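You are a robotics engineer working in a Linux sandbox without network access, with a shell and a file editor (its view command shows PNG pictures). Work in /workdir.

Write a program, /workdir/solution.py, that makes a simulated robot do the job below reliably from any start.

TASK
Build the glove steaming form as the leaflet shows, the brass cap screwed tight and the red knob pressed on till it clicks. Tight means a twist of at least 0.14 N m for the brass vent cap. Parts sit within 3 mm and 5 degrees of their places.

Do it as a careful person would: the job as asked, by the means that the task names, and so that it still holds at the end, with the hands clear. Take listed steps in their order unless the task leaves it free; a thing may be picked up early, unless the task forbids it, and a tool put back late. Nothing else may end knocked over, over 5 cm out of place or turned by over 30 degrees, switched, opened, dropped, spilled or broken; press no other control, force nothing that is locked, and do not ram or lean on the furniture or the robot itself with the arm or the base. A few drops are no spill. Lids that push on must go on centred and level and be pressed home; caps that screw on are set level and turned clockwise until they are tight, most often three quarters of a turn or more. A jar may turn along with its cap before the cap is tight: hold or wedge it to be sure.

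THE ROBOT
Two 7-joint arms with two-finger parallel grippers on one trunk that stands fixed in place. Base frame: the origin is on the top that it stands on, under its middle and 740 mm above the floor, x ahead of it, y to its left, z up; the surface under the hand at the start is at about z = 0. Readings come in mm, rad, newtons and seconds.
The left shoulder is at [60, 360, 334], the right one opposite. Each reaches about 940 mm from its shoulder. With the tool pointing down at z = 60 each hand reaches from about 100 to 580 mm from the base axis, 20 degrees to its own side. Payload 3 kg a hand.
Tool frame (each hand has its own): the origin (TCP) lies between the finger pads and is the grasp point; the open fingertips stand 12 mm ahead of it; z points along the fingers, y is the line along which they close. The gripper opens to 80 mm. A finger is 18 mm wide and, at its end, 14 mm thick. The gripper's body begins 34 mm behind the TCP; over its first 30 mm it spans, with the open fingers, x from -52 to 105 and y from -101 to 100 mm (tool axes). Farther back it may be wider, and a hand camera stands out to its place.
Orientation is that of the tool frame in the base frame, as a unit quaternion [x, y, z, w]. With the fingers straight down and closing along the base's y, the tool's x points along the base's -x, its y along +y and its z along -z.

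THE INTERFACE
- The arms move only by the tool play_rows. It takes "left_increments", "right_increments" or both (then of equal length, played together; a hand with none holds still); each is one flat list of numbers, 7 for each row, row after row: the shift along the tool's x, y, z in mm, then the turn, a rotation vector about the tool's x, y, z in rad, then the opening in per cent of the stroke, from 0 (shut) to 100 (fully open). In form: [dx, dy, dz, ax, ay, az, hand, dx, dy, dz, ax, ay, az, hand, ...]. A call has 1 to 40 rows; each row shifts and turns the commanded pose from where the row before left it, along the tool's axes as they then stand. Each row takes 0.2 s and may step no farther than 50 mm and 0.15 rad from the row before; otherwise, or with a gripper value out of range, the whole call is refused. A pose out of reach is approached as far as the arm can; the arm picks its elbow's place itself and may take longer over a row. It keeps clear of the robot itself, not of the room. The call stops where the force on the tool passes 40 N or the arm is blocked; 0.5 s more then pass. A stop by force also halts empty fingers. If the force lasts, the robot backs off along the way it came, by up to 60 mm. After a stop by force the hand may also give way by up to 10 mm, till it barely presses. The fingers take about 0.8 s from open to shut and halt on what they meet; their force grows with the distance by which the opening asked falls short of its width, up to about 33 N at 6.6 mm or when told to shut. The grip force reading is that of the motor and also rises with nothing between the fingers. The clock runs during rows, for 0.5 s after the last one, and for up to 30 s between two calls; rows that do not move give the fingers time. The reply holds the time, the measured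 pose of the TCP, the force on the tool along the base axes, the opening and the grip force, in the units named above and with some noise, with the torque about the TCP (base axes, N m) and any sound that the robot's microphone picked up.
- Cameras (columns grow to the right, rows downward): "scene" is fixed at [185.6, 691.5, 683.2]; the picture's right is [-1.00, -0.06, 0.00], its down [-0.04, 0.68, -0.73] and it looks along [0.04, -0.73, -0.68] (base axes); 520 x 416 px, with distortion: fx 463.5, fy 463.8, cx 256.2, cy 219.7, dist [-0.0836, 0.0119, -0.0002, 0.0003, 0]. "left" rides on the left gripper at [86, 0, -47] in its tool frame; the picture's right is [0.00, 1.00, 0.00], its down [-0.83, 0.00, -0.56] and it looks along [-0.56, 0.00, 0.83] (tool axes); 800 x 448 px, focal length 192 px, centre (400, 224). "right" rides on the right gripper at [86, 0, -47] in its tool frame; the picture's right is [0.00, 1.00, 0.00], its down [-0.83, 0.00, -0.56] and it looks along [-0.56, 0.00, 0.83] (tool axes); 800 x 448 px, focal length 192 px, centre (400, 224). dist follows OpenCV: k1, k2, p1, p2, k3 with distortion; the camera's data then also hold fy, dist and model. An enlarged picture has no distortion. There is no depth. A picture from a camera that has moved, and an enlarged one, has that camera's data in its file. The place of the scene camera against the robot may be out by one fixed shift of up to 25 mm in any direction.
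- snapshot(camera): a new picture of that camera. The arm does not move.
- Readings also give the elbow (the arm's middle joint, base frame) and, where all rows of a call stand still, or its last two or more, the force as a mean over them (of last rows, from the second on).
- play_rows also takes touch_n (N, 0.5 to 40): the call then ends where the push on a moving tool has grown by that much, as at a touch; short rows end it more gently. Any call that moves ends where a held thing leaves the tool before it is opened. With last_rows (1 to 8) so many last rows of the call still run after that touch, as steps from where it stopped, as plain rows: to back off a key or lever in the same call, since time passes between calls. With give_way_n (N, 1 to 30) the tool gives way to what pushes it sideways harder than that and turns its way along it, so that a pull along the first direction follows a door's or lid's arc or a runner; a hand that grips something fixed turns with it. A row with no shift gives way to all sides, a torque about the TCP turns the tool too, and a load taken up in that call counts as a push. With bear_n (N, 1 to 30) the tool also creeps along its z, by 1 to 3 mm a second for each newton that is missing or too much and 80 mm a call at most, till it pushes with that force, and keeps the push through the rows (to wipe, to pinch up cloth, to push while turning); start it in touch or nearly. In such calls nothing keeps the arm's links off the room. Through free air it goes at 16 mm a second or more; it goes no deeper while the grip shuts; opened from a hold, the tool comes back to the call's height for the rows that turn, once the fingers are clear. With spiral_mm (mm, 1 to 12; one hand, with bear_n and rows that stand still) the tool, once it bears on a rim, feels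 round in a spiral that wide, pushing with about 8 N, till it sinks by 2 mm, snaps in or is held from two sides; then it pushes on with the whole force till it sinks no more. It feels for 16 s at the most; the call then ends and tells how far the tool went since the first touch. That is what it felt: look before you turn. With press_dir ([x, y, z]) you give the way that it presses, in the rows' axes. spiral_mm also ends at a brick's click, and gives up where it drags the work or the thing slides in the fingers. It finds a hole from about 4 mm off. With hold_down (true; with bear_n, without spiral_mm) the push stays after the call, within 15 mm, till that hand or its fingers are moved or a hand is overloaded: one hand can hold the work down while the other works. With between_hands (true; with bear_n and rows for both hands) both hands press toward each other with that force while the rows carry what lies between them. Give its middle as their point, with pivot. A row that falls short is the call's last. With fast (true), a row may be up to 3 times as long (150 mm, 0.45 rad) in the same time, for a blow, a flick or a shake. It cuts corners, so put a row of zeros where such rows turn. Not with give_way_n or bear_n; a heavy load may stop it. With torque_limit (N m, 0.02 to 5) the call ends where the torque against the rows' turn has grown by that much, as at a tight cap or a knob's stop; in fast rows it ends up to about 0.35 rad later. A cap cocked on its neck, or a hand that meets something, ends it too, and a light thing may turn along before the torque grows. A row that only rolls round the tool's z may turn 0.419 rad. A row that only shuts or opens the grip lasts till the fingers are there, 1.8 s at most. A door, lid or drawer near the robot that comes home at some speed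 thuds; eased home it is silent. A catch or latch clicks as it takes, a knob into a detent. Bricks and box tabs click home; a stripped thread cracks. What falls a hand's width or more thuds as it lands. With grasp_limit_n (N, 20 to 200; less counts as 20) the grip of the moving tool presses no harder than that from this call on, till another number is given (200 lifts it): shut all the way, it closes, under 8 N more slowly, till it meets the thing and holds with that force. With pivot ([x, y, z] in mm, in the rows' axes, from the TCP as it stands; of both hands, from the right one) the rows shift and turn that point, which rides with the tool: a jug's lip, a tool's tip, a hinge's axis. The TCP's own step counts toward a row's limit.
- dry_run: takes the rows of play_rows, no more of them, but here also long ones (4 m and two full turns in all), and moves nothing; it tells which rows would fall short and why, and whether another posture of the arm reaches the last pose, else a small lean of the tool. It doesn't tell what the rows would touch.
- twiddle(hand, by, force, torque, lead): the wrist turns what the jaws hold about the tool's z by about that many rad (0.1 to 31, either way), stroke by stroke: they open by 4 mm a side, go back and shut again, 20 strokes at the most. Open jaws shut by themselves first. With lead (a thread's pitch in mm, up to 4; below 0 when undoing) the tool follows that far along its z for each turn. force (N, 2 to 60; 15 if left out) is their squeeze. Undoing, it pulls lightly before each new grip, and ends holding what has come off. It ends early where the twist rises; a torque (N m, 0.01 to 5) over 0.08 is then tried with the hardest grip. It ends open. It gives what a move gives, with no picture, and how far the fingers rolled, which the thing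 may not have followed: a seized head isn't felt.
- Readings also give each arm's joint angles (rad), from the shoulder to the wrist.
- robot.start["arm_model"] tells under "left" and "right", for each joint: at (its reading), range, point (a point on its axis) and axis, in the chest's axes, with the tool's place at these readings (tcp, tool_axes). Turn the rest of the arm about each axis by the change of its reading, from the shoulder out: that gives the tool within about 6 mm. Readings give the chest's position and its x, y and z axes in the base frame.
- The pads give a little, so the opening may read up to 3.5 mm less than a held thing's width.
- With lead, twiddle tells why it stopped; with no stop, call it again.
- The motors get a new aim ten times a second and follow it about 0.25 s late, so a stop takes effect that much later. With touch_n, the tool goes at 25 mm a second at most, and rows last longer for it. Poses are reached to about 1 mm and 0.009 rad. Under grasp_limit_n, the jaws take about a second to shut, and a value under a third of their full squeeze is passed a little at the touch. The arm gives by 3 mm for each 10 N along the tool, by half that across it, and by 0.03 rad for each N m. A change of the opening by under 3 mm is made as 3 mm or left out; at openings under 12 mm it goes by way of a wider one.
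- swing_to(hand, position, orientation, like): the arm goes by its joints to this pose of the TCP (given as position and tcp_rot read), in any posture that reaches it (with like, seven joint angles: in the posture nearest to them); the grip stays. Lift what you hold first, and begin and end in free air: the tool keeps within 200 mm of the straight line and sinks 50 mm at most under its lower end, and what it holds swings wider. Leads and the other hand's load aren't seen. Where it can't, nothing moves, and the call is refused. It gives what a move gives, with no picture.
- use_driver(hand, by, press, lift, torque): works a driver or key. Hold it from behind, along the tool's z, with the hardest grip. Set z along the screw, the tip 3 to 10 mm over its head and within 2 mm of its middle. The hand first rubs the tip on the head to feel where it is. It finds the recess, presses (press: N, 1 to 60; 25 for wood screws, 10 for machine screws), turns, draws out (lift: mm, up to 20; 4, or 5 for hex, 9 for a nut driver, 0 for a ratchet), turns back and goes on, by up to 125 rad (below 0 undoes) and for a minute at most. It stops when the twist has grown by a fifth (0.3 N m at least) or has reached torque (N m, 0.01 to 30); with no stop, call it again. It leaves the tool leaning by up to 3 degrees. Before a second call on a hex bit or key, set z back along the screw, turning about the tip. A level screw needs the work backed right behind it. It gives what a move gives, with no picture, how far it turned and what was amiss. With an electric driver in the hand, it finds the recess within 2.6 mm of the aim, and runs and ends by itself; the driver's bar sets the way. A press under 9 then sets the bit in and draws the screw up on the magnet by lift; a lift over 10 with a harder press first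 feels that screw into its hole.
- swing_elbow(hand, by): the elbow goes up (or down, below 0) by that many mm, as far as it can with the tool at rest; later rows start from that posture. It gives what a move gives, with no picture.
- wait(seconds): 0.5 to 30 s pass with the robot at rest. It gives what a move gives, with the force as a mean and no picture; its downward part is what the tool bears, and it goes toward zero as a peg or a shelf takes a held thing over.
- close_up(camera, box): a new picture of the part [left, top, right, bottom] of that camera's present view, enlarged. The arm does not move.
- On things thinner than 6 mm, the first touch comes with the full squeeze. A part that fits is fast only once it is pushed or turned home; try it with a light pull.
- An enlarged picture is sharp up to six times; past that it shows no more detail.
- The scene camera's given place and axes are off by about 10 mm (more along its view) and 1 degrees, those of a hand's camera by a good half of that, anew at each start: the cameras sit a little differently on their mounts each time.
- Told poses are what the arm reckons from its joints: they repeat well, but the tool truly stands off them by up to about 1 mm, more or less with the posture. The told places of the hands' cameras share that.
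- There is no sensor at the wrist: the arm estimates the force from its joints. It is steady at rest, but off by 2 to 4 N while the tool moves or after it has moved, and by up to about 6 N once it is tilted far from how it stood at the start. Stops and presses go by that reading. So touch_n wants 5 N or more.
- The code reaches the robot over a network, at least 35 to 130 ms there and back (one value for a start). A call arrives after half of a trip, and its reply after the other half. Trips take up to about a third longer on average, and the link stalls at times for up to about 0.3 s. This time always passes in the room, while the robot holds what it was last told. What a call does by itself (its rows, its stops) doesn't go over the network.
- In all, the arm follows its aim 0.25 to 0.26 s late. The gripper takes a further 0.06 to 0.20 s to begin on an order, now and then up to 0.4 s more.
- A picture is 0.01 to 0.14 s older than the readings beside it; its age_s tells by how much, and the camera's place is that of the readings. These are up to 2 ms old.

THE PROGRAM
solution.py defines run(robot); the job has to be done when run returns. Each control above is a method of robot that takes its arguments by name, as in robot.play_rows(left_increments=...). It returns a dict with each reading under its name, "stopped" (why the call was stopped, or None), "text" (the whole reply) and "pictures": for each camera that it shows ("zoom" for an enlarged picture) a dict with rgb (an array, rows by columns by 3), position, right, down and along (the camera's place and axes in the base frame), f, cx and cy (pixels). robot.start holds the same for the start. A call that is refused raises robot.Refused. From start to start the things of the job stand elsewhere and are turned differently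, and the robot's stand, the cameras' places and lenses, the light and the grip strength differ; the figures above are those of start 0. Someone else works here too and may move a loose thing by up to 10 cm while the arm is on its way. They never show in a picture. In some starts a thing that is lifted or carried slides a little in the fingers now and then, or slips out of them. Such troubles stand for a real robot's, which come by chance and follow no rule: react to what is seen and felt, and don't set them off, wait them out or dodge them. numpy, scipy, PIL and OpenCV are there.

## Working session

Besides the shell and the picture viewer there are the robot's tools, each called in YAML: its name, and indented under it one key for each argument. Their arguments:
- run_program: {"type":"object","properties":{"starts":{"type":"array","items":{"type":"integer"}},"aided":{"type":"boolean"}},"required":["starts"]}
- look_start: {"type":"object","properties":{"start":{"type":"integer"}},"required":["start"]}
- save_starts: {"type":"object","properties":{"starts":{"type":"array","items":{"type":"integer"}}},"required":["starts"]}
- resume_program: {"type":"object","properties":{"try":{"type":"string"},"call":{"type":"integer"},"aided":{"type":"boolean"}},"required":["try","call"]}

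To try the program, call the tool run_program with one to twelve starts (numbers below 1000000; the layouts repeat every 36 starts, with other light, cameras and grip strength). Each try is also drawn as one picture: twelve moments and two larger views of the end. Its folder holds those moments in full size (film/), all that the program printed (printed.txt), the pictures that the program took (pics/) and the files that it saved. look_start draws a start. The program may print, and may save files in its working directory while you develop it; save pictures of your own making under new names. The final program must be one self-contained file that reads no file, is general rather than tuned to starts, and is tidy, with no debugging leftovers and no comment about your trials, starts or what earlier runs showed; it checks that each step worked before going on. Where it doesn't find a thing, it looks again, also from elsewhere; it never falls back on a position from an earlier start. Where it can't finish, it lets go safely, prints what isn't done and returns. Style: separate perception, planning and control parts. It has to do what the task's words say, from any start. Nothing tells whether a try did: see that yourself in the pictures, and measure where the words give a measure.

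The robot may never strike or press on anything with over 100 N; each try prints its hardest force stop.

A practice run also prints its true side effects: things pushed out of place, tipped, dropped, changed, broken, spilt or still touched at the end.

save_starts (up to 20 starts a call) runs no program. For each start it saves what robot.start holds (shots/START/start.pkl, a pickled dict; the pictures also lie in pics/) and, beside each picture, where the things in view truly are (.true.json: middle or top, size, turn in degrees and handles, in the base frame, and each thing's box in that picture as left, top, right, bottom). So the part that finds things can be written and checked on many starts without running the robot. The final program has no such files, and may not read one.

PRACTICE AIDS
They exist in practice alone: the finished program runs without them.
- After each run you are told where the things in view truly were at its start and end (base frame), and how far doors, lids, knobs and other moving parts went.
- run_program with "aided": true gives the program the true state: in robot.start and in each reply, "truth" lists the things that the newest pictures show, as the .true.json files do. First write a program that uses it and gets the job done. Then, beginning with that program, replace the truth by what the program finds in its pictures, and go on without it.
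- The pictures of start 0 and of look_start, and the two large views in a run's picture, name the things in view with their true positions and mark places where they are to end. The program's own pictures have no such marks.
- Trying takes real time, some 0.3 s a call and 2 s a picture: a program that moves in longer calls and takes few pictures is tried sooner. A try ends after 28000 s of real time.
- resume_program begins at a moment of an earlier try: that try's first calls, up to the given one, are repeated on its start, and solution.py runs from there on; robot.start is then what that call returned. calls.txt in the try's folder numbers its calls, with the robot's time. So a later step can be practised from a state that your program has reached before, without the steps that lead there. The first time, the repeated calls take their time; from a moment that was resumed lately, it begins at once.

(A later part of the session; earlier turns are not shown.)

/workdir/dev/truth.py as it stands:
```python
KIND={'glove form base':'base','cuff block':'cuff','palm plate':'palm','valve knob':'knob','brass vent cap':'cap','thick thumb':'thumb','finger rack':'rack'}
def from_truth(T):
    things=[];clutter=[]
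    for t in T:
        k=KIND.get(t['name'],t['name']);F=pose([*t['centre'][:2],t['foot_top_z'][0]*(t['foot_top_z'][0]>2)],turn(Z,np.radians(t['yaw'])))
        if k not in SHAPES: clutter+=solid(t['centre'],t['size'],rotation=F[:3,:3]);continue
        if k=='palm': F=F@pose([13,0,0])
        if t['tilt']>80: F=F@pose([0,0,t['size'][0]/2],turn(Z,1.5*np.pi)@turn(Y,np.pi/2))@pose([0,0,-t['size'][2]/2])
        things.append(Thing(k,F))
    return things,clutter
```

```bash
cd /workdir; cat src/i_control.py; cat src/f_kinematics.py
```

```text
# =============================================================================
# Control: one arm
# =============================================================================

DETAIL = 4.5                # pixels for each mm, at most, in a close look


class Trouble(Exception):
    """A step that did not work."""


class Lost(Trouble):
    """A thing that is not where it was last seen."""


class Hand:
    """The readings, moves and camera of one arm."""

    def __init__(self, robot, name):
        self.robot, self.name, self.mount = robot, name, MOUNT
        self.arm = Kinematics(robot.start, name)
        self.part = self.grip = None                    # what the hand holds, and how
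        self.tries = 0                                  # how often it has tried to mount the part with this grip
        self.own_view = None                            # the camera's picture of the open fingers
        self.clicked = False                            # whether a click was heard during one of its moves
        self._note(robot.start)
        self.order = min(100.0, self.width / 0.8)       # the opening last asked for, in per cent

    def _note(self, reply):
        self.tool = pose(reply[self.name + "_position"], Rotation.from_quat(reply[self.name + "_tcp_rot"]).as_matrix())
        self.joints = np.array(reply[self.name + "_joint angles"])
        self.width = reply[self.name + "_grip_width"]
        self.twist = reply[self.name + "_torque"][2]
        self.stopped = reply.get("stopped") or ""
        self.clicked = self.clicked or any(sound in str(reply.get("heard")) for sound in ("snap", "click"))
        if "blocked" in self.stopped:
            self.arm.refused.append(self.tool)
        return not self.stopped

    @property
    def held(self):
        """The pose of the part in the hand."""
        return self.tool @ inverse(self.grip.tool)

    @property
    def has_part(self):
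        """Whether the opening still fits the part that was taken."""
        return -4.5 < self.width - self.grip.width < 3

    @property
    def load(self):
        return load_spheres(self.part.shape, inverse(self.grip.tool)) if self.part else NO_LOAD

    @property
    def jaws(self):
        return placed(self.tool, jaw_solids(self.width))

    @property
    def holding(self):
        """The solids of the part in the hand."""
        return placed(self.held, self.part.shape.solids) if self.part else []

    def _flat(self, steps):
        return {self.name + "_increments": [float(value) for step in steps for value in (*step, self.order)]}

    def play(self, steps, **options):
        """Play rows; False if they were stopped."""
        return all(self._note(self.robot.play_rows(**self._flat(steps[first:first + 40]), **options))
                   for first in range(0, len(steps), 40))

    def _steps(self, targets, pace, spin=0.12):
        steps, here = [], self.tool
        for target in targets:
            whole = difference(here, target)
            count = int(max(np.linalg.norm(whole[:3]) / pace, np.linalg.norm(whole[3:5]) / 0.08, abs(whole[5]) / spin)) + 1
            for there in between(here, target, np.arange(1, count + 1) / count):
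                steps.append(difference(here, there))
                here = there
        return steps

    def try_move(self, *targets, pace=25.0, spin=0.12, **options):
        """Go along straight lines through the tool poses, by so many mm a row; False if the move was stopped."""
        return self.play(self._steps(targets, pace, spin), **options)

    def move(self, *targets, **options):
        if not self.try_move(*targets, **options):
            raise Trouble(f"the {self.name} hand was stopped: {self.stopped}")

    def sweep(self, *targets):
        """Pass briskly through the tool poses, one in each row; False if the move was stopped."""
        return self.play([difference(here, there) for here, there in zip((self.tool, *targets), targets)], fast=True)

    def touches(self, target, force, pace):
        """Go toward a tool pose, feeling the way; True if something stopped the hand with that force."""
        free = self.try_move(target, pace=pace, touch_n=force)
        if "blocked" in self.stopped:
            raise Trouble(f"the {self.name} arm is blocked")
        return not free

    def shun(self, target):
        self.arm.refused.append(target)
        raise Trouble(f"the {self.name} arm does not get to where it is wanted")

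    def check_reach(self, *targets):
        if "every row is in reach" not in self.robot.dry_run(**self._flat(self._steps(targets, 20.0)))["text"]:
            self.shun(targets[-1])

    def settle(self, target):
        """Go to a tool pose as exactly as the arm can."""
        for _ in range(3):
            self.move(target, pace=15.0)
            error = np.linalg.norm(difference(self.tool, target) * (1, 1, 1, 50, 50, 50))
            if error < 0.4:
                break
        if error > 3:
            self.shun(target)

    def ease(self, target, pace=5.0):
        """Go down to a tool pose, feeling for anything in the way; False if something is."""
        if self.touches(shifted(target, Z), 10, pace):
            return False
        self.settle(target)
        return True

    def rise(self, height, **options):
        self.move(shifted(self.tool, (0, 0, height)), **options)

    def twiddle(self, angle):
        """One clockwise stroke on a cap; False if it met the twist of a tight one."""
        free = self._note(self.robot.twiddle(hand=self.name, by=float(angle), force=15, torque=0.2, lead=1.5))
        self.order = self.width / 0.8
        return free

    def bear(self, force, **options):
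        """Press straight down with a force."""
        return self.play([np.zeros(6)] * 8, bear_n=force, press_dir=(-self.tool[2, :3]).tolist(), **options)

    def open_to(self, width, **options):
        self.order = float(np.clip(width / 0.8, 0, 100))
        self.play([np.zeros(6)], **options)

    def shut(self, force=200):
        self.open_to(0, grasp_limit_n=force)

    def swing(self, joints, halvings=2):
        """Go to a posture. Where the robot refuses the swing, go half way first, and the last piece by rows."""
        tool = self.arm.forward(joints)
        try:
            if not self._note(self.robot.swing_to(hand=self.name, position=tool[:3, 3].tolist(), like=joints.tolist(),
                                                  orientation=Rotation.from_matrix(tool[:3, :3]).as_quat().tolist())):
                raise Trouble(f"the {self.name} arm was stopped: {self.stopped}")
        except self.robot.Refused:
            if halvings:
                self.swing((self.joints + joints) / 2, halvings - 1)
                self.swing(joints, halvings - 1)
            else:
                self.move(*self.arm.forward(np.linspace(self.joints, joints, 5)[1:]))

    def wait(self, seconds=0.5):
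        self._note(self.robot.wait(seconds=seconds))

    def _shot(self, left, top, zoom):
        width, height = WIDTH / zoom, HEIGHT / zoom
        left, top = float(np.clip(left, 0, WIDTH - width)), float(np.clip(top, 0, HEIGHT - height))
        return self.robot.close_up(camera=self.name, box=[left, top, left + width, top + height])["pictures"]["zoom"]

    def overview(self):
        """Four enlarged pictures of what lies beyond the fingers, joined into one."""
        zoom = 3.5
        shots = [[self._shot(WIDTH / 2 + column * WIDTH / zoom, 52 + row * HEIGHT / zoom, zoom) for column in (-1, 0)]
                 for row in (0, 1)]
        rgb = join(*(join(left["rgb"], right["rgb"], 1) for left, right in shots), 0)
        return Picture({**shots[0][0], "rgb": rgb}, self.tool[:3, 3], self.mount, self.jaws + self.holding)

    def look(self, points, border, near=()):
        """An enlarged picture of these points, with at least so many mm around them."""
        local = carry(inverse(self.tool @ self.mount), np.atleast_2d(points))
        depth = np.maximum(local[:, 2:], 30.0)
        pixels, around = local[:, :2] / depth * FOCAL + (WIDTH / 2, HEIGHT / 2), border * FOCAL / depth
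        low, high = np.maximum((pixels - around).min(0), 0), np.minimum((pixels + around).max(0), (WIDTH, HEIGHT))
        zoom = np.clip(min(*(WIDTH, HEIGHT) / np.maximum(high - low, 1), DETAIL * depth.mean() / FOCAL), 1.0, 6.0)
        return Picture(self._shot(*(low + high - np.array((WIDTH, HEIGHT)) / zoom) / 2, zoom), self.tool[:3, 3], self.mount, near)

    def calibrate(self):
        """Find the camera's true place on the tool; False if the fingers did not show clearly."""
        self.own_view = Picture(self._shot(210, 235, 2.1), self.tool[:3, 3], MOUNT)
        found = find_mount(self.own_view, self.width)
        self.mount = inverse(found.frame) @ self.own_view.frame
        return found.share > 0.75

# =============================================================================
# Planning: kinematics
# =============================================================================

# Spheres (link, x, y, z, radius) that cover an arm stretched straight up, from its shoulder.
ARM_SPHERES = np.array(
    [(1, 0, y, 0, 60) for y in (-75, -25, 25, 75)]
    + [(2, 0, -30, 70, 60), (2, 0, 30, 70, 60), (2, 0, 0, 125, 62), (2, 0, 0, 175, 60)]
    + [(3, 0, 0, 220, 60), (3, 30, 0, 265, 64)] + [(3, 82, y, 316, 58) for y in (-55, 0, 55)]
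    + [(4, 25, 0, 370, 66), (4, 0, 0, 420, 60)]
    + [(5, 0, 0, 475, 60)] + [(5, 0, y, z, r) for s in (-1, 1) for y, z, r in
                              ((s * 35, 525, 50), (s * 70, 580, 42), (s * 82, 635, 42), (s * 72, 700, 56))]
    + [(6, 0, 0, 700, 58), (6, -45, 0, 690, 56), (6, -88, 0, 662, 48), (6, -88, 0, 700, 48),
       (6, -88, 0, 738, 48), (7, -88, 0, 775, 48)], float)


class Kinematics:
    """Forward and inverse kinematics of one arm, built from the robot's own arm model."""

    def __init__(self, start, hand):
        model = start["arm_model"][hand]
        chest = pose(start["chest position"], np.transpose(start["chest axes"]))
        self.limits = np.array(model["range"])
        self.points, self.axes = carry(chest, model["point"]), unit(model["axis"]) @ chest[:3, :3].T
        self.tool = chest @ pose(model["tcp"], Rotation.from_matrix(np.transpose(model["tool_axes"])).as_matrix())
        links = self.links(-np.array(model["at"]))
        self.points = np.array([carry(f, p) for f, p in zip(links, self.points)])
        self.axes = np.array([f[:3, :3] @ a for f, a in zip(links, self.axes)])
        self.tool = links[6] @ self.tool
        self.shoulder, self.wrist = self.points[1], self.points[5]
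        self.side = np.sign(self.shoulder[1])
        self.refused = []           # tool poses that the robot would not take this arm to

    def joint(self, index, angle):
        rotation = turn(self.axes[index], angle)
        return pose(self.points[index] - rotation @ self.points[index], rotation)

    def links(self, joints):
        """How each of the seven links has moved from the stretched posture."""
        frames = [self.joint(0, joints[..., 0])]
        for index in range(1, 7):
            frames.append(frames[-1] @ self.joint(index, joints[..., index]))
        return np.stack(frames, -3)

    def forward(self, joints):
        return self.links(np.asarray(joints, float))[..., 6, :, :] @ self.tool

    def spheres(self, links):
        """Centres of the arm's spheres for the link poses."""
        frames = links[..., ARM_SPHERES[:, 0].astype(int) - 1, :3, :]
        centres = np.c_[ARM_SPHERES[:, 1:4] + self.shoulder, np.ones(len(ARM_SPHERES))]
        return (frames @ centres[..., None])[..., 0]

    def slack(self, joints):
        """Distance of the nearest joint from its end."""
        return np.minimum(joints - self.limits[:, 0], self.limits[:, 1] - joints).min(-1)

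    def postures(self, targets, count=44):
        """All postures for each tool pose, over a range of the last joint; NaN where there is none."""
        last = np.linspace(*self.limits[6], count + 2)[1:-1]
        moved = (targets @ inverse(self.tool))[:, None] @ self.joint(6, -last)
        reach = np.linalg.norm(carry(moved, self.wrist) - self.shoulder, axis=-1)
        upper, fore = self.shoulder - self.points[3], self.wrist - self.points[3]
        a, b = np.linalg.norm(upper), np.linalg.norm(fore)
        with np.errstate(invalid="ignore"):
            elbow = self._angle(3, fore, upper) % (2 * np.pi) - np.arccos((a * a + b * b - reach ** 2) / (2 * a * b))
            before = carry(self.joint(3, -elbow), self.shoulder) - self.wrist
            after = carry(inverse(moved), self.shoulder) - self.wrist
            found = []
            for sign in (1, -1):
                roll, bend = self._two_turns(4, 5, after, before, sign)
                outer = turn(self.axes[3], elbow) @ turn(self.axes[4], roll) @ turn(self.axes[5], bend)
                inner = moved[..., :3, :3] @ np.swapaxes(outer, -1, -2)
                for lean in (1, -1):
                    first, second = self._two_turns(0, 1, self.axes[2], inner @ self.axes[2], lean)
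                    rest = np.swapaxes(turn(self.axes[0], first) @ turn(self.axes[1], second), -1, -2) @ inner
                    third = self._angle(2, self.axes[1], rest @ self.axes[1])
                    found.append(np.stack([first, second, third, elbow, roll, bend, last + 0 * elbow], -1))
        return np.concatenate(found, 1)

    def _angle(self, index, start, end):
        """The turn of a joint that takes one direction to another."""
        axis = self.axes[index]
        return np.arctan2(np.cross(start, end) @ axis, np.sum(start * end, -1) - (start @ axis) * (end @ axis))

    def _two_turns(self, outer, inner, start, end, sign):
        """The turns of two joints with square, crossing axes that take one vector to another."""
        u, v = end @ self.axes[outer], start @ self.axes[inner] + 0 * end[..., 0]
        w = sign * np.sqrt(np.sum(end * end, -1) - u * u - v * v)
        middle = np.stack([u, v, w], -1) @ [self.axes[outer], self.axes[inner], np.cross(self.axes[outer], self.axes[inner])]
        return self._angle(outer, middle, end), self._angle(inner, start + 0 * end, middle)

    def follow(self, joints, targets, rounds=6):
        """The postures that reach the tool poses with the least joint motion; NaN where they do not."""
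        joints = np.array(joints, float)
        for _ in range(rounds):
            links = self.links(joints)
            tool = links[:, 6] @ self.tool
            error = np.c_[(targets[:, :3, 3] - tool[:, :3, 3]) / 300,
                          0.5 * np.cross(tool[:, :3, :3], targets[:, :3, :3], axis=1).sum(2)]
            axes = np.einsum("njab,jb->nja", links[..., :3, :3], self.axes)
            points = np.einsum("njab,jb->nja", links[..., :3, :3], self.points) + links[..., :3, 3]
            jacobian = np.concatenate([np.cross(axes, tool[:, None, :3, 3] - points) / 300, axes], 2)
            square = np.swapaxes(jacobian, 1, 2) @ jacobian + 2e-4 * np.eye(6)
            joints += np.clip(jacobian @ np.linalg.solve(square, error[..., None]), -0.4, 0.4)[..., 0]
        joints[~(np.linalg.norm(error, axis=1) < 3e-3)] = np.nan
        return joints
```

```bash
cd /workdir; cat src/g_room.py; cat dev/hooks.py; cat dev/stub.py; cat dev/log.sh
```

```text
# =============================================================================
# Planning: clearance and ways for one arm
# =============================================================================

# The table, its far rim and the camera pole; and how far the robot keeps its hands from the feet of its arms.
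FIXTURES = solid((0, 0, -500), (4000, 4000, 1000)) + solid((1200, 0, 250), (1000, 4000, 500)) + POLE
ARM_KEEP_OUT = [part for y in (-355, 355) for part in rod(61, y, 0, 390, 198)]

# Spheres (x, y, z, radius) that cover the gripper's body and camera, in the tool's frame.
BODY_SPHERES = np.array(
    [(x, y, -41, 7) for x in (-13, 13) for y in np.linspace(-94, 94, 15)]
    + [(0, y, -56, 22) for y in np.linspace(-80, 80, 9)] + [(0, y, -80, 31) for y in np.linspace(-70, 70, 7)]
    + [(x, y, -93, 12) for x in (-14, 14) for y in (-89, 89)]
    + [(x, y, z, 8) for x in (-44, -32) for y in (-8, 8) for z in (-53, -73)]
    + [(91.7, y, -65.3, 17) for y in (-4, 4)] + [(70, 0, -78, 14), (52, 0, -86, 14), (35, 0, -94, 14)]
    + [(0, 0, -128, 45)] + [(-k, side * k, -130, 26) for k in (30, 50) for side in (-1, 1)], float)
JAW_SPHERES = np.array([(x, y, z, 4.5) for x in (-4.3, 4.3) for y in (4.5, 10) for z in (-1.5, 7.5)]
                       + [(x * side, y, z, r) for side in (-1, 1) for x, y, z, r in
                          ((4.5, 14.5, -10, 5.5), (5, 19.5, -18.5, 5.5), (4, 19.5, -28, 7))])
NO_LOAD = np.zeros((0, 4))
FAR = 40.0          # a clearance beyond which more does not count


def jaw_spheres(opening):
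    spheres = JAW_SPHERES + (0, opening / 2, 0, 0)
    return np.vstack([spheres, spheres * (1, -1, 1, 1)])


def load_spheres(shape, frame):
    """Spheres that outline a part held at a pose in the tool's frame."""
    edges = shape.edges[::max(1, len(shape.edges) // 30)]
    return np.c_[carry(frame, edges[:, :3]), edges[:, 6] + 1]


def arm_solids(arm, joints):
    """An arm with its gripper, as something for the other arm to keep well clear of."""
    links = arm.links(joints)
    tool = links[6] @ arm.tool
    solids = [part for centre, radius in zip(arm.spheres(links), ARM_SPHERES[:, 4] + 25)
              for part in solid(centre, [2 * radius] * 3, radius, radius)]
    return solids + placed(tool, solid((0, 0, -70), (110, 204, 160), 20) + solid((70, 0, -75), (80, 30, 56)))


def gap(solids, centres, radii):
    if not len(radii):
        return np.full(centres.shape[:-2], FAR)
    return np.minimum((distance(solids, centres, FAR + radii.max()) - radii).min(-1), FAR)


def sphere_gap(centres, radii, others, other_radii):
    lengths = np.linalg.norm(centres[..., :, None, :] - others[..., None, :, :], axis=-1)
    return (lengths - radii[:, None] - other_radii).min((-1, -2))


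def crowding(clearance, wanted):
    """A cost that rises as a clearance shrinks, and is infinite once it is gone."""
    with np.errstate(invalid="ignore"):
        return np.where(clearance > 0, np.clip(1 - clearance / wanted, 0, 1) ** 2, np.inf)


class Room:
    """The free space of one arm among the given solids."""

    def __init__(self, arm, solids):
        self.arm, self.solids = arm, FIXTURES + solids

    def jaw_gap(self, tools, opening, load=NO_LOAD, more=()):
        spheres = np.vstack([jaw_spheres(opening), load])
        return gap(self.solids + ARM_FEET + list(more), carry(tools, spheres[:, :3]), spheres[:, 3])

    def body_gap(self, tools, more=()):
        centres = carry(tools, BODY_SPHERES[:, :3])
        return gap(self.solids + ARM_FEET + ARM_KEEP_OUT + list(more), centres, BODY_SPHERES[:, 3])

    def arm_gap(self, joints):
        """Clearance of the arm's links from the room, and of its far end and forearm from its own upper arm."""
        links = self.arm.links(joints)
        centres, radii = self.arm.spheres(links), ARM_SPHERES[:, 4]
        outer = np.r_[4:len(radii)]
        room = np.minimum(gap(self.solids, centres[..., outer, :], radii[outer]),
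                          gap(ARM_FEET, centres[..., 15:, :], radii[15:]))
        large = BODY_SPHERES[BODY_SPHERES[:, 3] > 15]
        far = np.concatenate([centres[..., -6:, :], carry(links[..., 6, :, :] @ self.arm.tool, large[:, :3])], -2)
        own = sphere_gap(far, np.r_[radii[-6:], large[:, 3]], centres[..., :9, :], radii[:9])
        folded = sphere_gap(centres[..., 18:24, :], radii[18:24] + 13, centres[..., :4, :], radii[:4])
        return np.minimum(room, np.minimum(own, folded))

    def blindness(self, eyes, point):
        """A cost for camera places that are too close to something, or from which a point is hidden."""
        rays = point + (eyes[:, None] - point) * np.linspace(0.1, 1, 16)[:, None]
        gaps = distance(self.solids, rays, FAR)
        return 2.0 * (gaps.min(1) < 1) + 6 * np.clip(1 - gaps[:, -1] / FAR, 0, 1) ** 2

    def doubt(self, tools):
        """A cost for tool poses like those that the robot has refused."""
        cost = np.zeros(len(tools))
        for tool in self.arm.refused:
            off = np.linalg.norm(tools[:, :3, 3] - tool[:3, 3], axis=1) / 90 + np.linalg.norm(tools[:, :3, :3] - tool[:3, :3], axis=(1, 2))
            cost += 16 * np.clip(1.2 - off, 0, 1)
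        return cost

    def strain(self, joints):
        """A cost for postures near a joint's end, stretched out or twisted."""
        slack = np.minimum(joints - self.arm.limits[:, 0], self.arm.limits[:, 1] - joints)
        cost = (3 * crowding(slack - 0.08, 0.45).sum(-1) + 3 * crowding(joints[..., 3] - 0.6, 0.4)
                + np.clip(joints[..., 0] - 1.0, 0, 0.2) * 3 + 0.15 * (np.abs(joints[..., 2]) + np.abs(joints[..., 4])))
        return np.nan_to_num(cost, nan=np.inf, posinf=np.inf)

    def reach(self, tools, moves=(), near=None):
        """For each tool pose the cost of its best posture and that posture, such that the arm can
        go on from there through the moves (each a stack of tool poses, one for each of the first)."""
        joints = self.arm.postures(tools)
        cost = self.strain(joints)
        if near is not None:
            cost += 0.04 * np.nan_to_num(np.abs(joints - near).sum(-1))
        count = max(5, 60 // len(tools)) if len(moves) > 2 else 5       # few postures lead through a long way
        cost[cost > np.sort(cost, 1)[:, [count + 24]]] = np.inf
        able = np.isfinite(cost)
        cost[able] += 2 * crowding(self.arm_gap(joints[able]) - 8, 30)
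        order = np.argsort(cost, 1)[:, :count]
        joints, cost = np.take_along_axis(joints, order[..., None], 1), np.take_along_axis(cost, order, 1)
        rows, columns = np.nonzero(np.isfinite(cost))
        moved, worst = joints[rows, columns], np.zeros(len(rows))
        for targets in moves if len(rows) else ():
            before, moved = moved, self.arm.follow(moved, targets[rows])
            lost = ~(np.abs(moved - before).max(1) < 1.2)
            moved[lost] = before[lost]
            worst = np.maximum(worst, self.strain(moved) + 2 * crowding(self.arm_gap(moved) - 8, 30))
            worst[lost] = np.inf
        cost[rows, columns] = np.maximum(cost[rows, columns], worst) + 0.1 * cost[rows, columns]
        best = cost.argmin(1)
        return cost.min(1), joints[np.arange(len(tools)), best]

    def swing_gap(self, joints, opening, load):
        tools = self.arm.forward(joints)
        return np.minimum(np.minimum(self.jaw_gap(tools, opening, load), self.body_gap(tools)), self.arm_gap(joints))

    def route(self, start, goal, opening, load=NO_LOAD):
        """Postures that lead from one posture to another, as clear of everything as can be; None if there are none."""
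        for clearance, rounds in ((22.0, 16), (13.0, 30), (7.0, 60)):
            way = Router(self, np.array([start, goal]), opening, load, clearance).way(rounds)
            if way:
                return [stop for first, last in zip(way, way[1:]) for stop in self._split(first, last)]
        return None

    def _split(self, first, last):
        """A swing, halved until each piece keeps near its straight line."""
        shares = np.linspace(0, 1, 9)[:, None]
        places = self.arm.forward(first + shares * (last - first))[:, :3, 3]
        bow = np.linalg.norm(places - places[0] - shares * (places[-1] - places[0]), axis=1).max()
        if bow < 110 and places[:, 2].min() > places[[0, -1], 2].min() - 25:
            return [last]
        return self._split(first, (first + last) / 2) + self._split((first + last) / 2, last)


class Router:
    """Searches for swings between two postures that keep a clearance; near the ends they need only not get closer."""

    SWAY = np.array([310, 310, 220, 250, 125, 140, 60])     # about how far each joint moves the arm, for each rad

    def __init__(self, room, ends, opening, load, clearance):
        self.arm, self.ends, self.clearance = room.arm, ends, clearance
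        self.gaps = lambda joints: room.swing_gap(joints, opening, load)
        self.end_gaps = self.gaps(ends)

    def lengths(self, firsts, lasts):
        return np.linalg.norm((firsts[:, None] - lasts) * self.SWAY, axis=2)

    def free(self, joints):
        eased = self.end_gaps - 1.5 + (self.clearance / 80) ** 2 * np.abs(joints[:, None] - self.ends) @ self.SWAY
        return self.gaps(joints) > np.minimum(eased.min(1), self.clearance)

    def advance(self, firsts, lasts):
        """For each swing, the share of it that is free."""
        counts = (np.abs(lasts - firsts) @ self.SWAY / (0.8 * self.clearance)).astype(int) + 2
        free = self.free(np.vstack([np.linspace(first, last, count + 1)[1:] for first, last, count in zip(firsts, lasts, counts)]))
        return np.array([np.cumprod(part).mean() for part in np.split(free, np.cumsum(counts)[:-1])])

    def way(self, rounds):
        """Straight across or over raised stops if that will do, or else by exploring."""
        tools = self.arm.forward(self.ends)
        raised = [self.arm.follow(self.ends, shifted(tools, rise * Z), 10) for rise in (50, 110, 190, 280)]
        stops = np.vstack(raised + [(first + last) / 2 for first, last in raised])
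        stops = stops[self.arm.slack(stops) > 0.05]
        stops = np.vstack([self.ends, stops[self.free(stops)]])
        way = self.shortest(stops)
        chain = [] if way else self.explore(rounds)
        if chain:
            halves = np.add(chain[:-1], chain[1:]) / 2
            way = self.shortest(np.vstack([stops, chain[1:-1], halves])) or chain
        return way

    def shortest(self, stops):
        """The shortest free way from the first stop to the second; a swing is checked only once a way needs it."""
        lengths, checked = self.lengths(stops, stops) + 90, set()
        for _ in range(80):
            before, way = dijkstra(lengths, indices=1, return_predecessors=True)[1], [0]
            while before[way[-1]] >= 0:
                way.append(before[way[-1]])
            if way[-1] != 1:
                break
            new = np.array([pair for pair in zip(way, way[1:]) if pair not in checked], int).reshape(-1, 2)
            checked.update(map(tuple, new))
            blocked = new[self.advance(*stops[new.T]) < 1] if len(new) else new
            if not len(blocked):
                return list(stops[way])
            lengths[blocked[:, 0], blocked[:, 1]] = lengths[blocked[:, 1], blocked[:, 0]] = np.inf
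        return None

    def explore(self, rounds):
        """Grow a tree of free swings from each end till the two meet; returns the stops along them."""
        random, trees = np.random.default_rng(0), [[[end]] for end in self.ends]
        for _ in range(rounds):
            side = int(len(trees[1]) < len(trees[0]))
            tips = np.array([branch[-1] for branch in trees[side]])
            aims = tips[random.integers(len(tips), size=40)] + random.normal(0, 1, (40, 7)) * random.choice((30, 70, 150), (40, 1)) / self.SWAY
            grown = self.grow(trees[side], np.clip(aims, *(self.arm.limits + (0.08, -0.08)).T))
            grown = [branch for branch, _ in grown if branch][:6]
            met = self.grow(trees[1 - side], np.array([branch[-1] for branch in grown])) if grown else []
            for branch, (other, arrived) in zip(grown, met):
                if arrived:
                    return (branch + other[-2::-1])[::1 - 2 * side]
        return None

    def grow(self, tree, aims):
        """Extend the nearest branch toward each aim; returns each new branch and whether it arrived."""
        tips = np.array([branch[-1] for branch in tree])
        lengths = self.lengths(aims, tips)
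        nearest = lengths.argmin(1)
        shares = self.advance(tips[nearest], aims)
        shares = np.where(shares < 1, 0.7 * shares, 1.0)
        branches = [tree[index] + [tips[index] + share * (aim - tips[index])] if share * length > 15 or share == 1 else None
                    for index, share, aim, length in zip(nearest, shares, aims, lengths.min(1))]
        tree += [branch for branch in branches if branch]
        return list(zip(branches, shares == 1))
# dev-only logging around the real program
import traceback,functools
DEG=np.array([1,1,1,57.3,57.3,57.3]);ST={'t':0,'n':0,'truth':{}}
_note=Hand._note
def note(s,r):
    ST['t']=r['time'];ST['F']=r[s.name+'_force'];ok=_note(s,r)
    if s.stopped and ('as much as was asked' not in s.stopped or ST.get('loud')) or 'heard' in r['text']: print(f"    t={r['time']:.0f} {s.name[0]} {s.tool[:3,3].round()} F={ST['F']} w={s.width} heard={r.get('heard')!r}",(s.stopped or '')[:90])
    return ok
Hand._note=note
_search=search
def search(shape,frame,axes,picture,steps,spread,others):
    f=_search(shape,frame,axes,picture,steps,spread,others);f.o=dict(shape=(shape.solids,shape.edges),frame=frame,axes=axes,steps=steps,spread=spread,others=others);return f
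def logged(fn):
    def g(thing,*a):
        f=fn(thing,*a);who=sys._getframe(1).f_code.co_name
        if who=='<genexpr>': who='see_loose'
        if who[:4]!='see_': return f
        frame,pic=a[:2] if who=='see_held' else (thing.frame,a[0]);axes=f.o['axes'];ST['n']+=1
        d=difference(axes,f.frame@inverse(frame)@axes)*DEG
        print(f"    #{ST['n']} {who[4:]} {' '.join(f'{v:.1f}' for v in d)} s{f.share:.2f} n{f.count}")
        pickle.dump({**f.o,'frame':frame,'kind':thing.kind,'who':who,'found':f.frame,'share':f.share,'pic':dump(pic)},open(f"s{ST['n']:03d}.pkl",'wb'));return f
    return g
find_on_table,find_in_hand,find_seated=map(logged,(find_on_table,find_in_hand,find_seated))
def dump(p): return dict(png=cv2.imencode('.png',p.rgb.astype(np.uint8))[1],blocked=cv2.imencode('.png',p.blocked.astype(np.uint8))[1],tool=p.tool,frame=p.frame,focal=p.focal,centre=p.centre)
def trace(cls,name,fmt=lambda r,*a:''):
    f=getattr(cls,name)
    @functools.wraps(f)
    def g(*a,**k):
        t=time.process_time();t0=ST['t'];r=f(*a,**k);print(f"t={t0:.0f}..{ST['t']:.0f} cpu {time.process_time()-t:.1f} {name}",fmt(r,*a));return r
    setattr(cls,name,g)
tilt=lambda g:f'{np.degrees(np.arctan2(np.hypot(*g.tool[2,:2])*np.sign(g.tool[2,0]),-g.tool[2,2])):.0f}'+'*'*(g.start is not g.tool)
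trace(Planner,'plan',lambda r,*a:f'== {r.thing.kind} {r.thing.rest.replace("upright","")} {r.hand} tilt {tilt(r.grip)} cost {r.cost:.1f} final {r.goal.final}' if r.hand else 'none')
trace(Job,'grasp',lambda r,j,*a:f'{r} w={j.active.width}');trace(Job,'lower',lambda r,*a:f'proud {r:.1f}');trace(Job,'screw');trace(Job,'press',lambda r,j,*a:f'{r:.1f} {j.clicked}');trace(Job,'survey');trace(Job,'set_aside');trace(Job,'slide')
trace(Job,'see_seated',lambda r,j,p,s:f'{p.kind} {r:.1f}')
trace(Hand,'calibrate',lambda r,h:f'{r} {difference(MOUNT,h.mount)*DEG}')
_slide=Job.slide
def slide(j,*a):
    ST['loud']=1
    try: _slide(j,*a)
    finally: ST['loud']=0
Job.slide=slide
_swing=Hand.swing
def swing(s,j,halvings=2):
    rob=s.robot
    if halvings<2: return _swing(s,j,halvings)
    class R:
        Refused=rob.Refused
        def __getattr__(_,k): return getattr(rob,k)
        def swing_to(_,**k):
            try: return rob.swing_to(**k)
            except rob.Refused as e: print('  REF',s.name[0],s.joints,np.array(k['like']),np.array(k['position']).round(),str(e)[:200]);raise
    s.robot=R()
    try: _swing(s,j,halvings)
    finally: s.robot=rob
    if np.abs(s.joints-j).max()>.25: print('  OFF',s.name[0],j,s.joints)
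Hand.swing=swing
_can=Hand.check_reach
def check_reach(s,*T):
    try: _can(s,*T)
    except Trouble: print('    noreach',T[-1][:3,3],T[-1][:3,0],s.joints,s.robot.dry_run(**s._flat(s._steps(T,20.)))['text'][:200]);raise
Hand.check_reach=check_reach
_open=Hand.open_to
def open_to(s,w,**o):
    a=s.twist;_open(s,w,**o)
    if w==40: print(f'tw{a-s.twist:.2f}',end=' ')
Hand.open_to=open_to
_shot=Hand._shot
def shot(s,l,t,z):
    if not ST.get('aided'): return _shot(s,l,t,z)
    class R:
        def close_up(_,**k):
            r=rob.close_up(**k)
            for x in r['truth']: ST['truth'][x['name'],tuple(x['centre'])]=x
            return r
    rob=s.robot;s.robot=R()
    try: return _shot(s,l,t,z)
    finally: s.robot=rob
Hand._shot=shot
_survey=Job.survey
def survey(j): ST['truth']={};_survey(j)
Job.survey=survey
_update=World.update
def update(w,views,wanted):
    pictures=[p for v in views for p in v[1:]]
    ST['sv']=ST.get('sv',0)+1;T=list(ST['truth'].values())
    pickle.dump(dict(pics=[(dump(p),None) for p in pictures],truth=T,close=[(dump(v[0]),len(v)-1) for v in views],wanted=wanted,base=w.base and w.base.frame,mounted=[(t.kind,t.frame) for t in w.mounted]),open(f"survey{ST['sv']}.pkl",'wb'))
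    m=_update(w,views,wanted);left=list(wanted);tr=from_truth(T)[0];err=[]
    for t in w.loose+([w.base] if w.base else []):
        if t.kind in left: left.remove(t.kind)
        e=min([np.linalg.norm(x.middle-t.middle) for x in tr if x.kind==t.kind],default=0)
        if e>4+6*(t.kind=='leaflet'): err.append(f'{t.kind} e{e:.0f}')
    pickle.dump(dict(loose=[(t.kind,t.frame) for t in w.loose],base=w.base and w.base.frame,clutter=w.clutter,spots=w.spots,mounted=len(w.mounted)),open(f"world{ST['sv']}.pkl",'wb'))
    if left+m+err: print('  SURVEY missing',left+m,err)
    return m
World.update=update
_run=run
def run(robot):
    ST['aided']='truth' in robot.start;keep=sys.stdout;sys.stdout=open('log.txt','w',buffering=1)
    try: _run(robot)
    except Exception: print(traceback.format_exc()[-1500:]);print('EXC',file=keep)
    finally: sys.stdout=keep
    L=open('log.txt').read().split('\n');print(' / '.join(l[l.find('Trying')+14:][:60] if 'Trying' in l else l[:150] for l in L if 'Trying' in l or l.startswith(('Stopped','The '))))
USE_TRUTH=True
exec(open('/workdir/dev/env.py').read());exec(open('/workdir/dev/truth.py').read());exec(compile(open('/workdir/dev/hooks.py').read(),'hooks','exec'))
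#!/bin/bash
# short view of a run's log: only poor or large fits, and the steps
python - "$@" <<'PY'
import sys,re
for d in sys.argv[1:]:
    out=[]
    for l in open(f'/workdir/runs/{d}/log.txt'):
        l=l.rstrip();m=re.search(r'#(\d+) (\w*) (.*) s([\d.]+) n(\d+)',l)
        if m:
            v=[abs(float(x)) for x in m[3].split()]
            if float(m[4])<.62 or max(v)>2.2: out.append(l.strip())
            elif l.startswith('tw'): out.append(l.split('#')[0].strip())
        elif re.search(r'  REF |  OFF |calibrate True|grasp True|see_seated \w.* -?[01]\.|lower proud -?0\.',l): continue
        else: out.append(re.sub(r't=(\d+)\.\.(\d+) cpu [\d.]+ ',r'@\2 ',l.strip()).replace('final True','').replace('plan == ','\n  ').replace(' finger',''))
    print('##',d,' | '.join(out)[:7000])
PY
```

```bash
cd /workdir; cat dev/sim.py; cat dev/sub.py; cat dev/simall.sh; cat dev/simdrop.py
```

```text
# offline kinematic run of Job: python dev/sim.py [-m SEED] [-v] layouts...
exec(open('/workdir/dev/env.py').read());exec(open('/workdir/dev/truth.py').read())
from lay import things
from collections import Counter
import io,contextlib,traceback
def layout(s):
    for f in sorted(glob.glob(f'/workdir/runs/*/survey1.pkl'))[::-1]:
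        if int(f.split('/')[-2].split('start')[1])%36==s:
            T=pickle.load(open(f,'rb'))['truth']
            if T and len(from_truth(T)[0])==12: return from_truth(T)
    T,C=from_truth(things(s));have=Counter(t.kind for t in T)
    if not have['rack']:
        F=[t.frame for t in T if t.kind in('medium finger','long finger')];T.append(Thing('rack',pose(np.mean([f[:3,3] for f in F],0)*(1,1,0),F[0][:3,:3])))
    for k in('cap','knob','short finger'):
        if not have[k]: T.append(Thing(k,pose((500,-60,0))))
    return T,C
class Stuck(Exception): pass
class Refused(Exception): pass
class Fake:
    Refused=Refused
    def __init__(s,n):
        s.start=pickle.load(open(f'/workdir/shots/{n}/start.pkl','rb'));s.r={k:v for k,v in s.start.items() if k!='pictures'};s.arm={h:Kinematics(s.start,h) for h in HANDS};s.short=[]
        for h in HANDS: s.set(h,np.array(s.r[h+'_joint angles']))
    def set(s,h,q):
        T=s.arm[h].forward(q);s.r.update({h+'_position':T[:3,3],h+'_tcp_rot':Rotation.from_matrix(T[:3,:3]).as_quat(),h+'_joint angles':q});return dict(s.r)
    def go(s,k):
        h=[h for h in HANDS if h+'_increments' in k][0];rows=np.reshape(k[h+'_increments'],(-1,7));a=s.arm[h];q=np.array(s.r[h+'_joint angles']);T=a.forward(q);ok=True
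        for r in rows:
            if np.any(r[:6]):
                T=T@nudge(r[:6]);p=a.follow(q[None],T[None],3)[0]
                if np.isnan(p).any(): p=a.follow(q[None],T[None],14)[0]
                if np.isnan(p).any() or a.slack(p)<0: ok=False
                if not np.isnan(p).any(): q=p
        return h,q,ok,rows[-1,6]
    def play_rows(s,**k):
        h,q,ok,w=s.go(k);s.r[h+'_grip_width']=w*.8 if w else s.r[h+'_grip_width']
        if not ok: s.short.append(sys._getframe(5).f_code.co_name)
        return s.set(h,q)
    def dry_run(s,**k): return dict(text='every row is in reach' if s.go(k)[2] else 'no')
    def swing_to(s,hand,like,**k): return s.set(hand,np.array(like))
    def wait(s,**k): return dict(s.r)
Hand.calibrate=lambda s:True;Hand.overview=lambda s:None;Hand.twiddle=lambda s,a:False
tl=lambda g:f'{np.degrees(np.arctan2(np.hypot(*g.tool[2,:2])*np.sign(g.tool[2,0]),-g.tool[2,2])):.0f}'+'*'*(g.start is not g.tool)
_plan=Planner.plan
def plan(s,part,*a):
    r=_plan(s,part,*a)
    if not r.hand: raise Stuck(f'no plan for {part.kind} {part.rest} {part.middle.round()}')
    if r.cost>6 or not r.goal.final or VERB: print(f"{r.thing.kind[:3]}{'' if r.goal.final else '>'}{r.hand[0]}{tl(r.grip)}:{r.cost:.0f}")
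    ST['w']=r.grip.width;return r
Planner.plan=plan;ST={}
_shut=Hand.shut
def shut(s,*a): _shut(s);s.width=s.robot.r[s.name+'_grip_width']=ST['w']
Hand.shut=shut;Hand.has_part=True
class Sim(Job):
    move=None
    def survey(s,look=True):
        for hand in (s.active,s.other(s.active))*look:
            for x,y in VIEWS[s.surveys%2][hand.name]: s.travel(hand,s.planner.viewpoint(hand.name,x,y))
        if not s.surveys:
            T,C=s.truth;w=s.world;w.base=[t for t in T if t.kind=='base'][0];w.loose=[t for t in T if t is not w.base]
            w.clutter=FAR_SIDE+[b for f,h,_,_ in C for b in solid((f[0,3]+20,f[1,3],22.5),(2*(np.abs(f[:3,:3])@h)[0]+50,2*(np.abs(f[:3,:3])@h)[1]+8,45),15)]
            w.spots=grid(np.arange(200,480,20),np.arange(-440,341,20),[15])
        s.surveys+=1;s.lost=False
    def see(s,hand,thing):
        if s.move and s.move(s,thing): raise Lost('moved')
    def see_form(s,*a): pass
    def see_held(s,*a): pass
    def see_seated(s,*a): return np.inf if FEEL else 0
    def lower(s,hand,frame,travel):
        hand.settle(shifted(frame@hand.grip.tool,(0,0,travel+4)));hand.move(frame@hand.grip.tool);return 0
    def slide(s,h,t,way):
        a=t.middle;super().slide(h,t,way);B=s.world.base
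        if t.kind in RESTS and t.gap([])>3 and distance(B.solids[:1],t.middle[None]*(1,1,0)+12*Z)[0]>0:
            t.frame=come_down(t);d=unit(t.middle*(1,1,0)-a*(1,1,0))
            while distance(B.solids[:1],carry(t.frame,t.shape.edges[:,:3])).min()<1.5: t.frame=shifted(t.frame,2*d)
    def bears_twist(s,h): return True
    def press(s,part,seat,f=()):
        hand,st=s.hover(part,seat,press_station);hand.move(st.tool);hand.rise(55);return 0
FEEL='FEEL' in os.environ
def mover(seed):
    R=np.random.default_rng(seed);kind=STEPS[R.integers(9)][0];st={}
    def f(job,thing):
        if st or thing.kind!=kind or thing.frame[2,3]>1 and thing.upright or thing.kind not in RESTS: return
        st[0]=1;S=job.world.solids(thing)+POLE+ARM_FEET;old=thing.frame
        for _ in range(200):
            d=R.uniform(40,100)*turn(Z,R.uniform(0,7))@X;m=thing.middle*(1,1,0);F=pose(m+d,turn(Z,R.uniform(-.5,.5)))@pose(-m)@old
            if distance(S,carry(F,thing.shape.edges[:,:3]),50).min()>22 and 60<F[0,3]<560: thing.frame=F;print(f'moved {kind} to {F[:2,3].round()}');return True
    return f
def simulate(n,seed=None,prep=None):
    rob=Fake(n);job=Sim(rob);job.truth=layout(n);job.move=seed is not None and mover(seed*100+n);out=io.StringIO();t=time.time()
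    if prep: prep(job)
    with contextlib.redirect_stdout(out):
        try: job.build();res='ok'
        except (Trouble,Stuck) as e: res=f'FAIL {STEPS[job.done][0]}: {e}'
        job.finish()
    L=[l.replace('Trying again: ','!')[:44] for l in out.getvalue().split('\n') if l];L=[l for k,l in enumerate(L) if not k or l!=L[k-1]]
    print(n,res,f'{time.time()-t:.0f}s',' '.join(L)[:260],set(rob.short) or '',flush=True);return job
VERB='-v' in sys.argv
if __name__=='__main__':
    A=[a for a in sys.argv[1:] if a!='-v'];seed=None
    if A[0]=='-m': seed=int(A[1]);A=A[2:]
    for n in map(int,A): simulate(n,seed)
def sub(p,*pairs):
    p='/workdir/'+p;s=open(p).read()
    for a,b in zip(pairs[::2],pairs[1::2]):
        assert s.count(a)==1,(p,a,s.count(a));s=s.replace(a,b)
    open(p,'w').write(s)
def cut(p,a,b,new):
    p='/workdir/'+p;s=open(p).read();i=s.index(a);j=s.index(b,i) if b else len(s);open(p,'w').write(s[:i]+new+s[j:])
#!/bin/bash
cd /workdir; export OMP_NUM_THREADS=1 OPENBLAS_NUM_THREADS=1
seq 0 35 | xargs -P2 -n1 python dev/sim.py "$@" > /tmp/sim.txt 2>&1; sort -n /tmp/sim.txt -o /tmp/sim.txt
# offline: one part lies fallen in a random way; can the planner mount it?  python dev/simdrop.py SEED...
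import sys;ARGS=sys.argv[1:];__name__='x'
exec(open('/workdir/dev/sim.py').read())
WT={'cap':{'upright':1,'upside down':2,'lying':1},'knob':{'upright':1,'upside down':2,'lying':.5},'cuff':{'upright':.5,'lying':2,'lying back':2,'upside down':.5,'on end':.3,'on end back':.3},
    'palm':{'flat':2,'flat back':2,'slanted':1.5,'lying':.5,'upright':.5}}
def setup(seed):
    R=np.random.default_rng(seed);n=int(R.integers(36));k=int(R.choice([0,1,2,2,3,3,4,5,6,8]));kind=STEPS[k][0]
    job=Sim(Fake(n));job.truth=layout(n);job.prepare();job.survey(False);w=job.world
    for kk,seat,_ in STEPS[:k]:
        t=[t for t in w.loose if t.kind==kk][0];w.loose.remove(t);t.frame=w.base.frame@pose(seat);w.mounted.append(t)
    job.done=k;part=[t for t in w.loose if t.kind==kind][0];W=WT.get(kind,{'lying':1});rest=str(R.choice(list(W),p=np.array(list(W.values()))/sum(W.values())))
    S=w.solids(part)+POLE+ARM_FEET;home=part.middle*(1,1,0);mode=R.choice(3,p=(.55,.3,.15))
    for tr in range(3000):
        if tr==1500: mode=1
        c=[home+np.r_[R.normal(0,35,2),0],home+R.uniform(0,1)*(w.base.frame[:3,3]-home)+np.r_[R.normal(0,50,2),0],carry(w.base.frame,(R.uniform(-85,85),R.uniform(-65,65),24))][mode]
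        part.frame=pose(c,turn(Z,R.uniform(0,7)))@RESTS[kind][rest]
        pts=np.vstack([part.shape.at(part.frame).rims(1e4*a)[0] for a in(X,Y)]);pts=np.vstack([pts,(pts+part.middle)/2,part.middle[None]]);pts=pts[pts[:,2]>c[2]+1.5]
        if distance(S,pts,20).min()>.5 and -20<c[0]<600 and min(distance(part.solids,carry(w.base.frame,[(*STEM,36),(*STUD,36),(-14,50,36),(15,50,36)])))>5: break
    w.fallen.add(kind);return job,n,k,part,f"{kind[:6]} {rest} {'plate' if mode==2 else ''} {part.middle[:2].round()}"
def trial(seed):
    job,n,k,part,tag=setup(seed);out=io.StringIO();t=time.time();res='LOOP'
    with contextlib.redirect_stdout(out):
        for _ in range(24):
            try: job.advance()
            except Stuck as e: res='STUCK';break
            except Trouble as e: print('!'+str(e)[:40]);job.back_off()
            if len(job.world.mounted)>k: res='ok';break
    L=out.getvalue().split('\n')
    if res!='ok' or VERB or len(L)>6: print(seed,f'L{n}',tag,res,f'{time.time()-t:.0f}s',' '.join(L)[:150],flush=True)
    else: print(seed,'ok',flush=True)
    return job
if ARGS and ARGS[0]!='lib':
    for a in ARGS:
        if a!='-v': trial(int(a))
```

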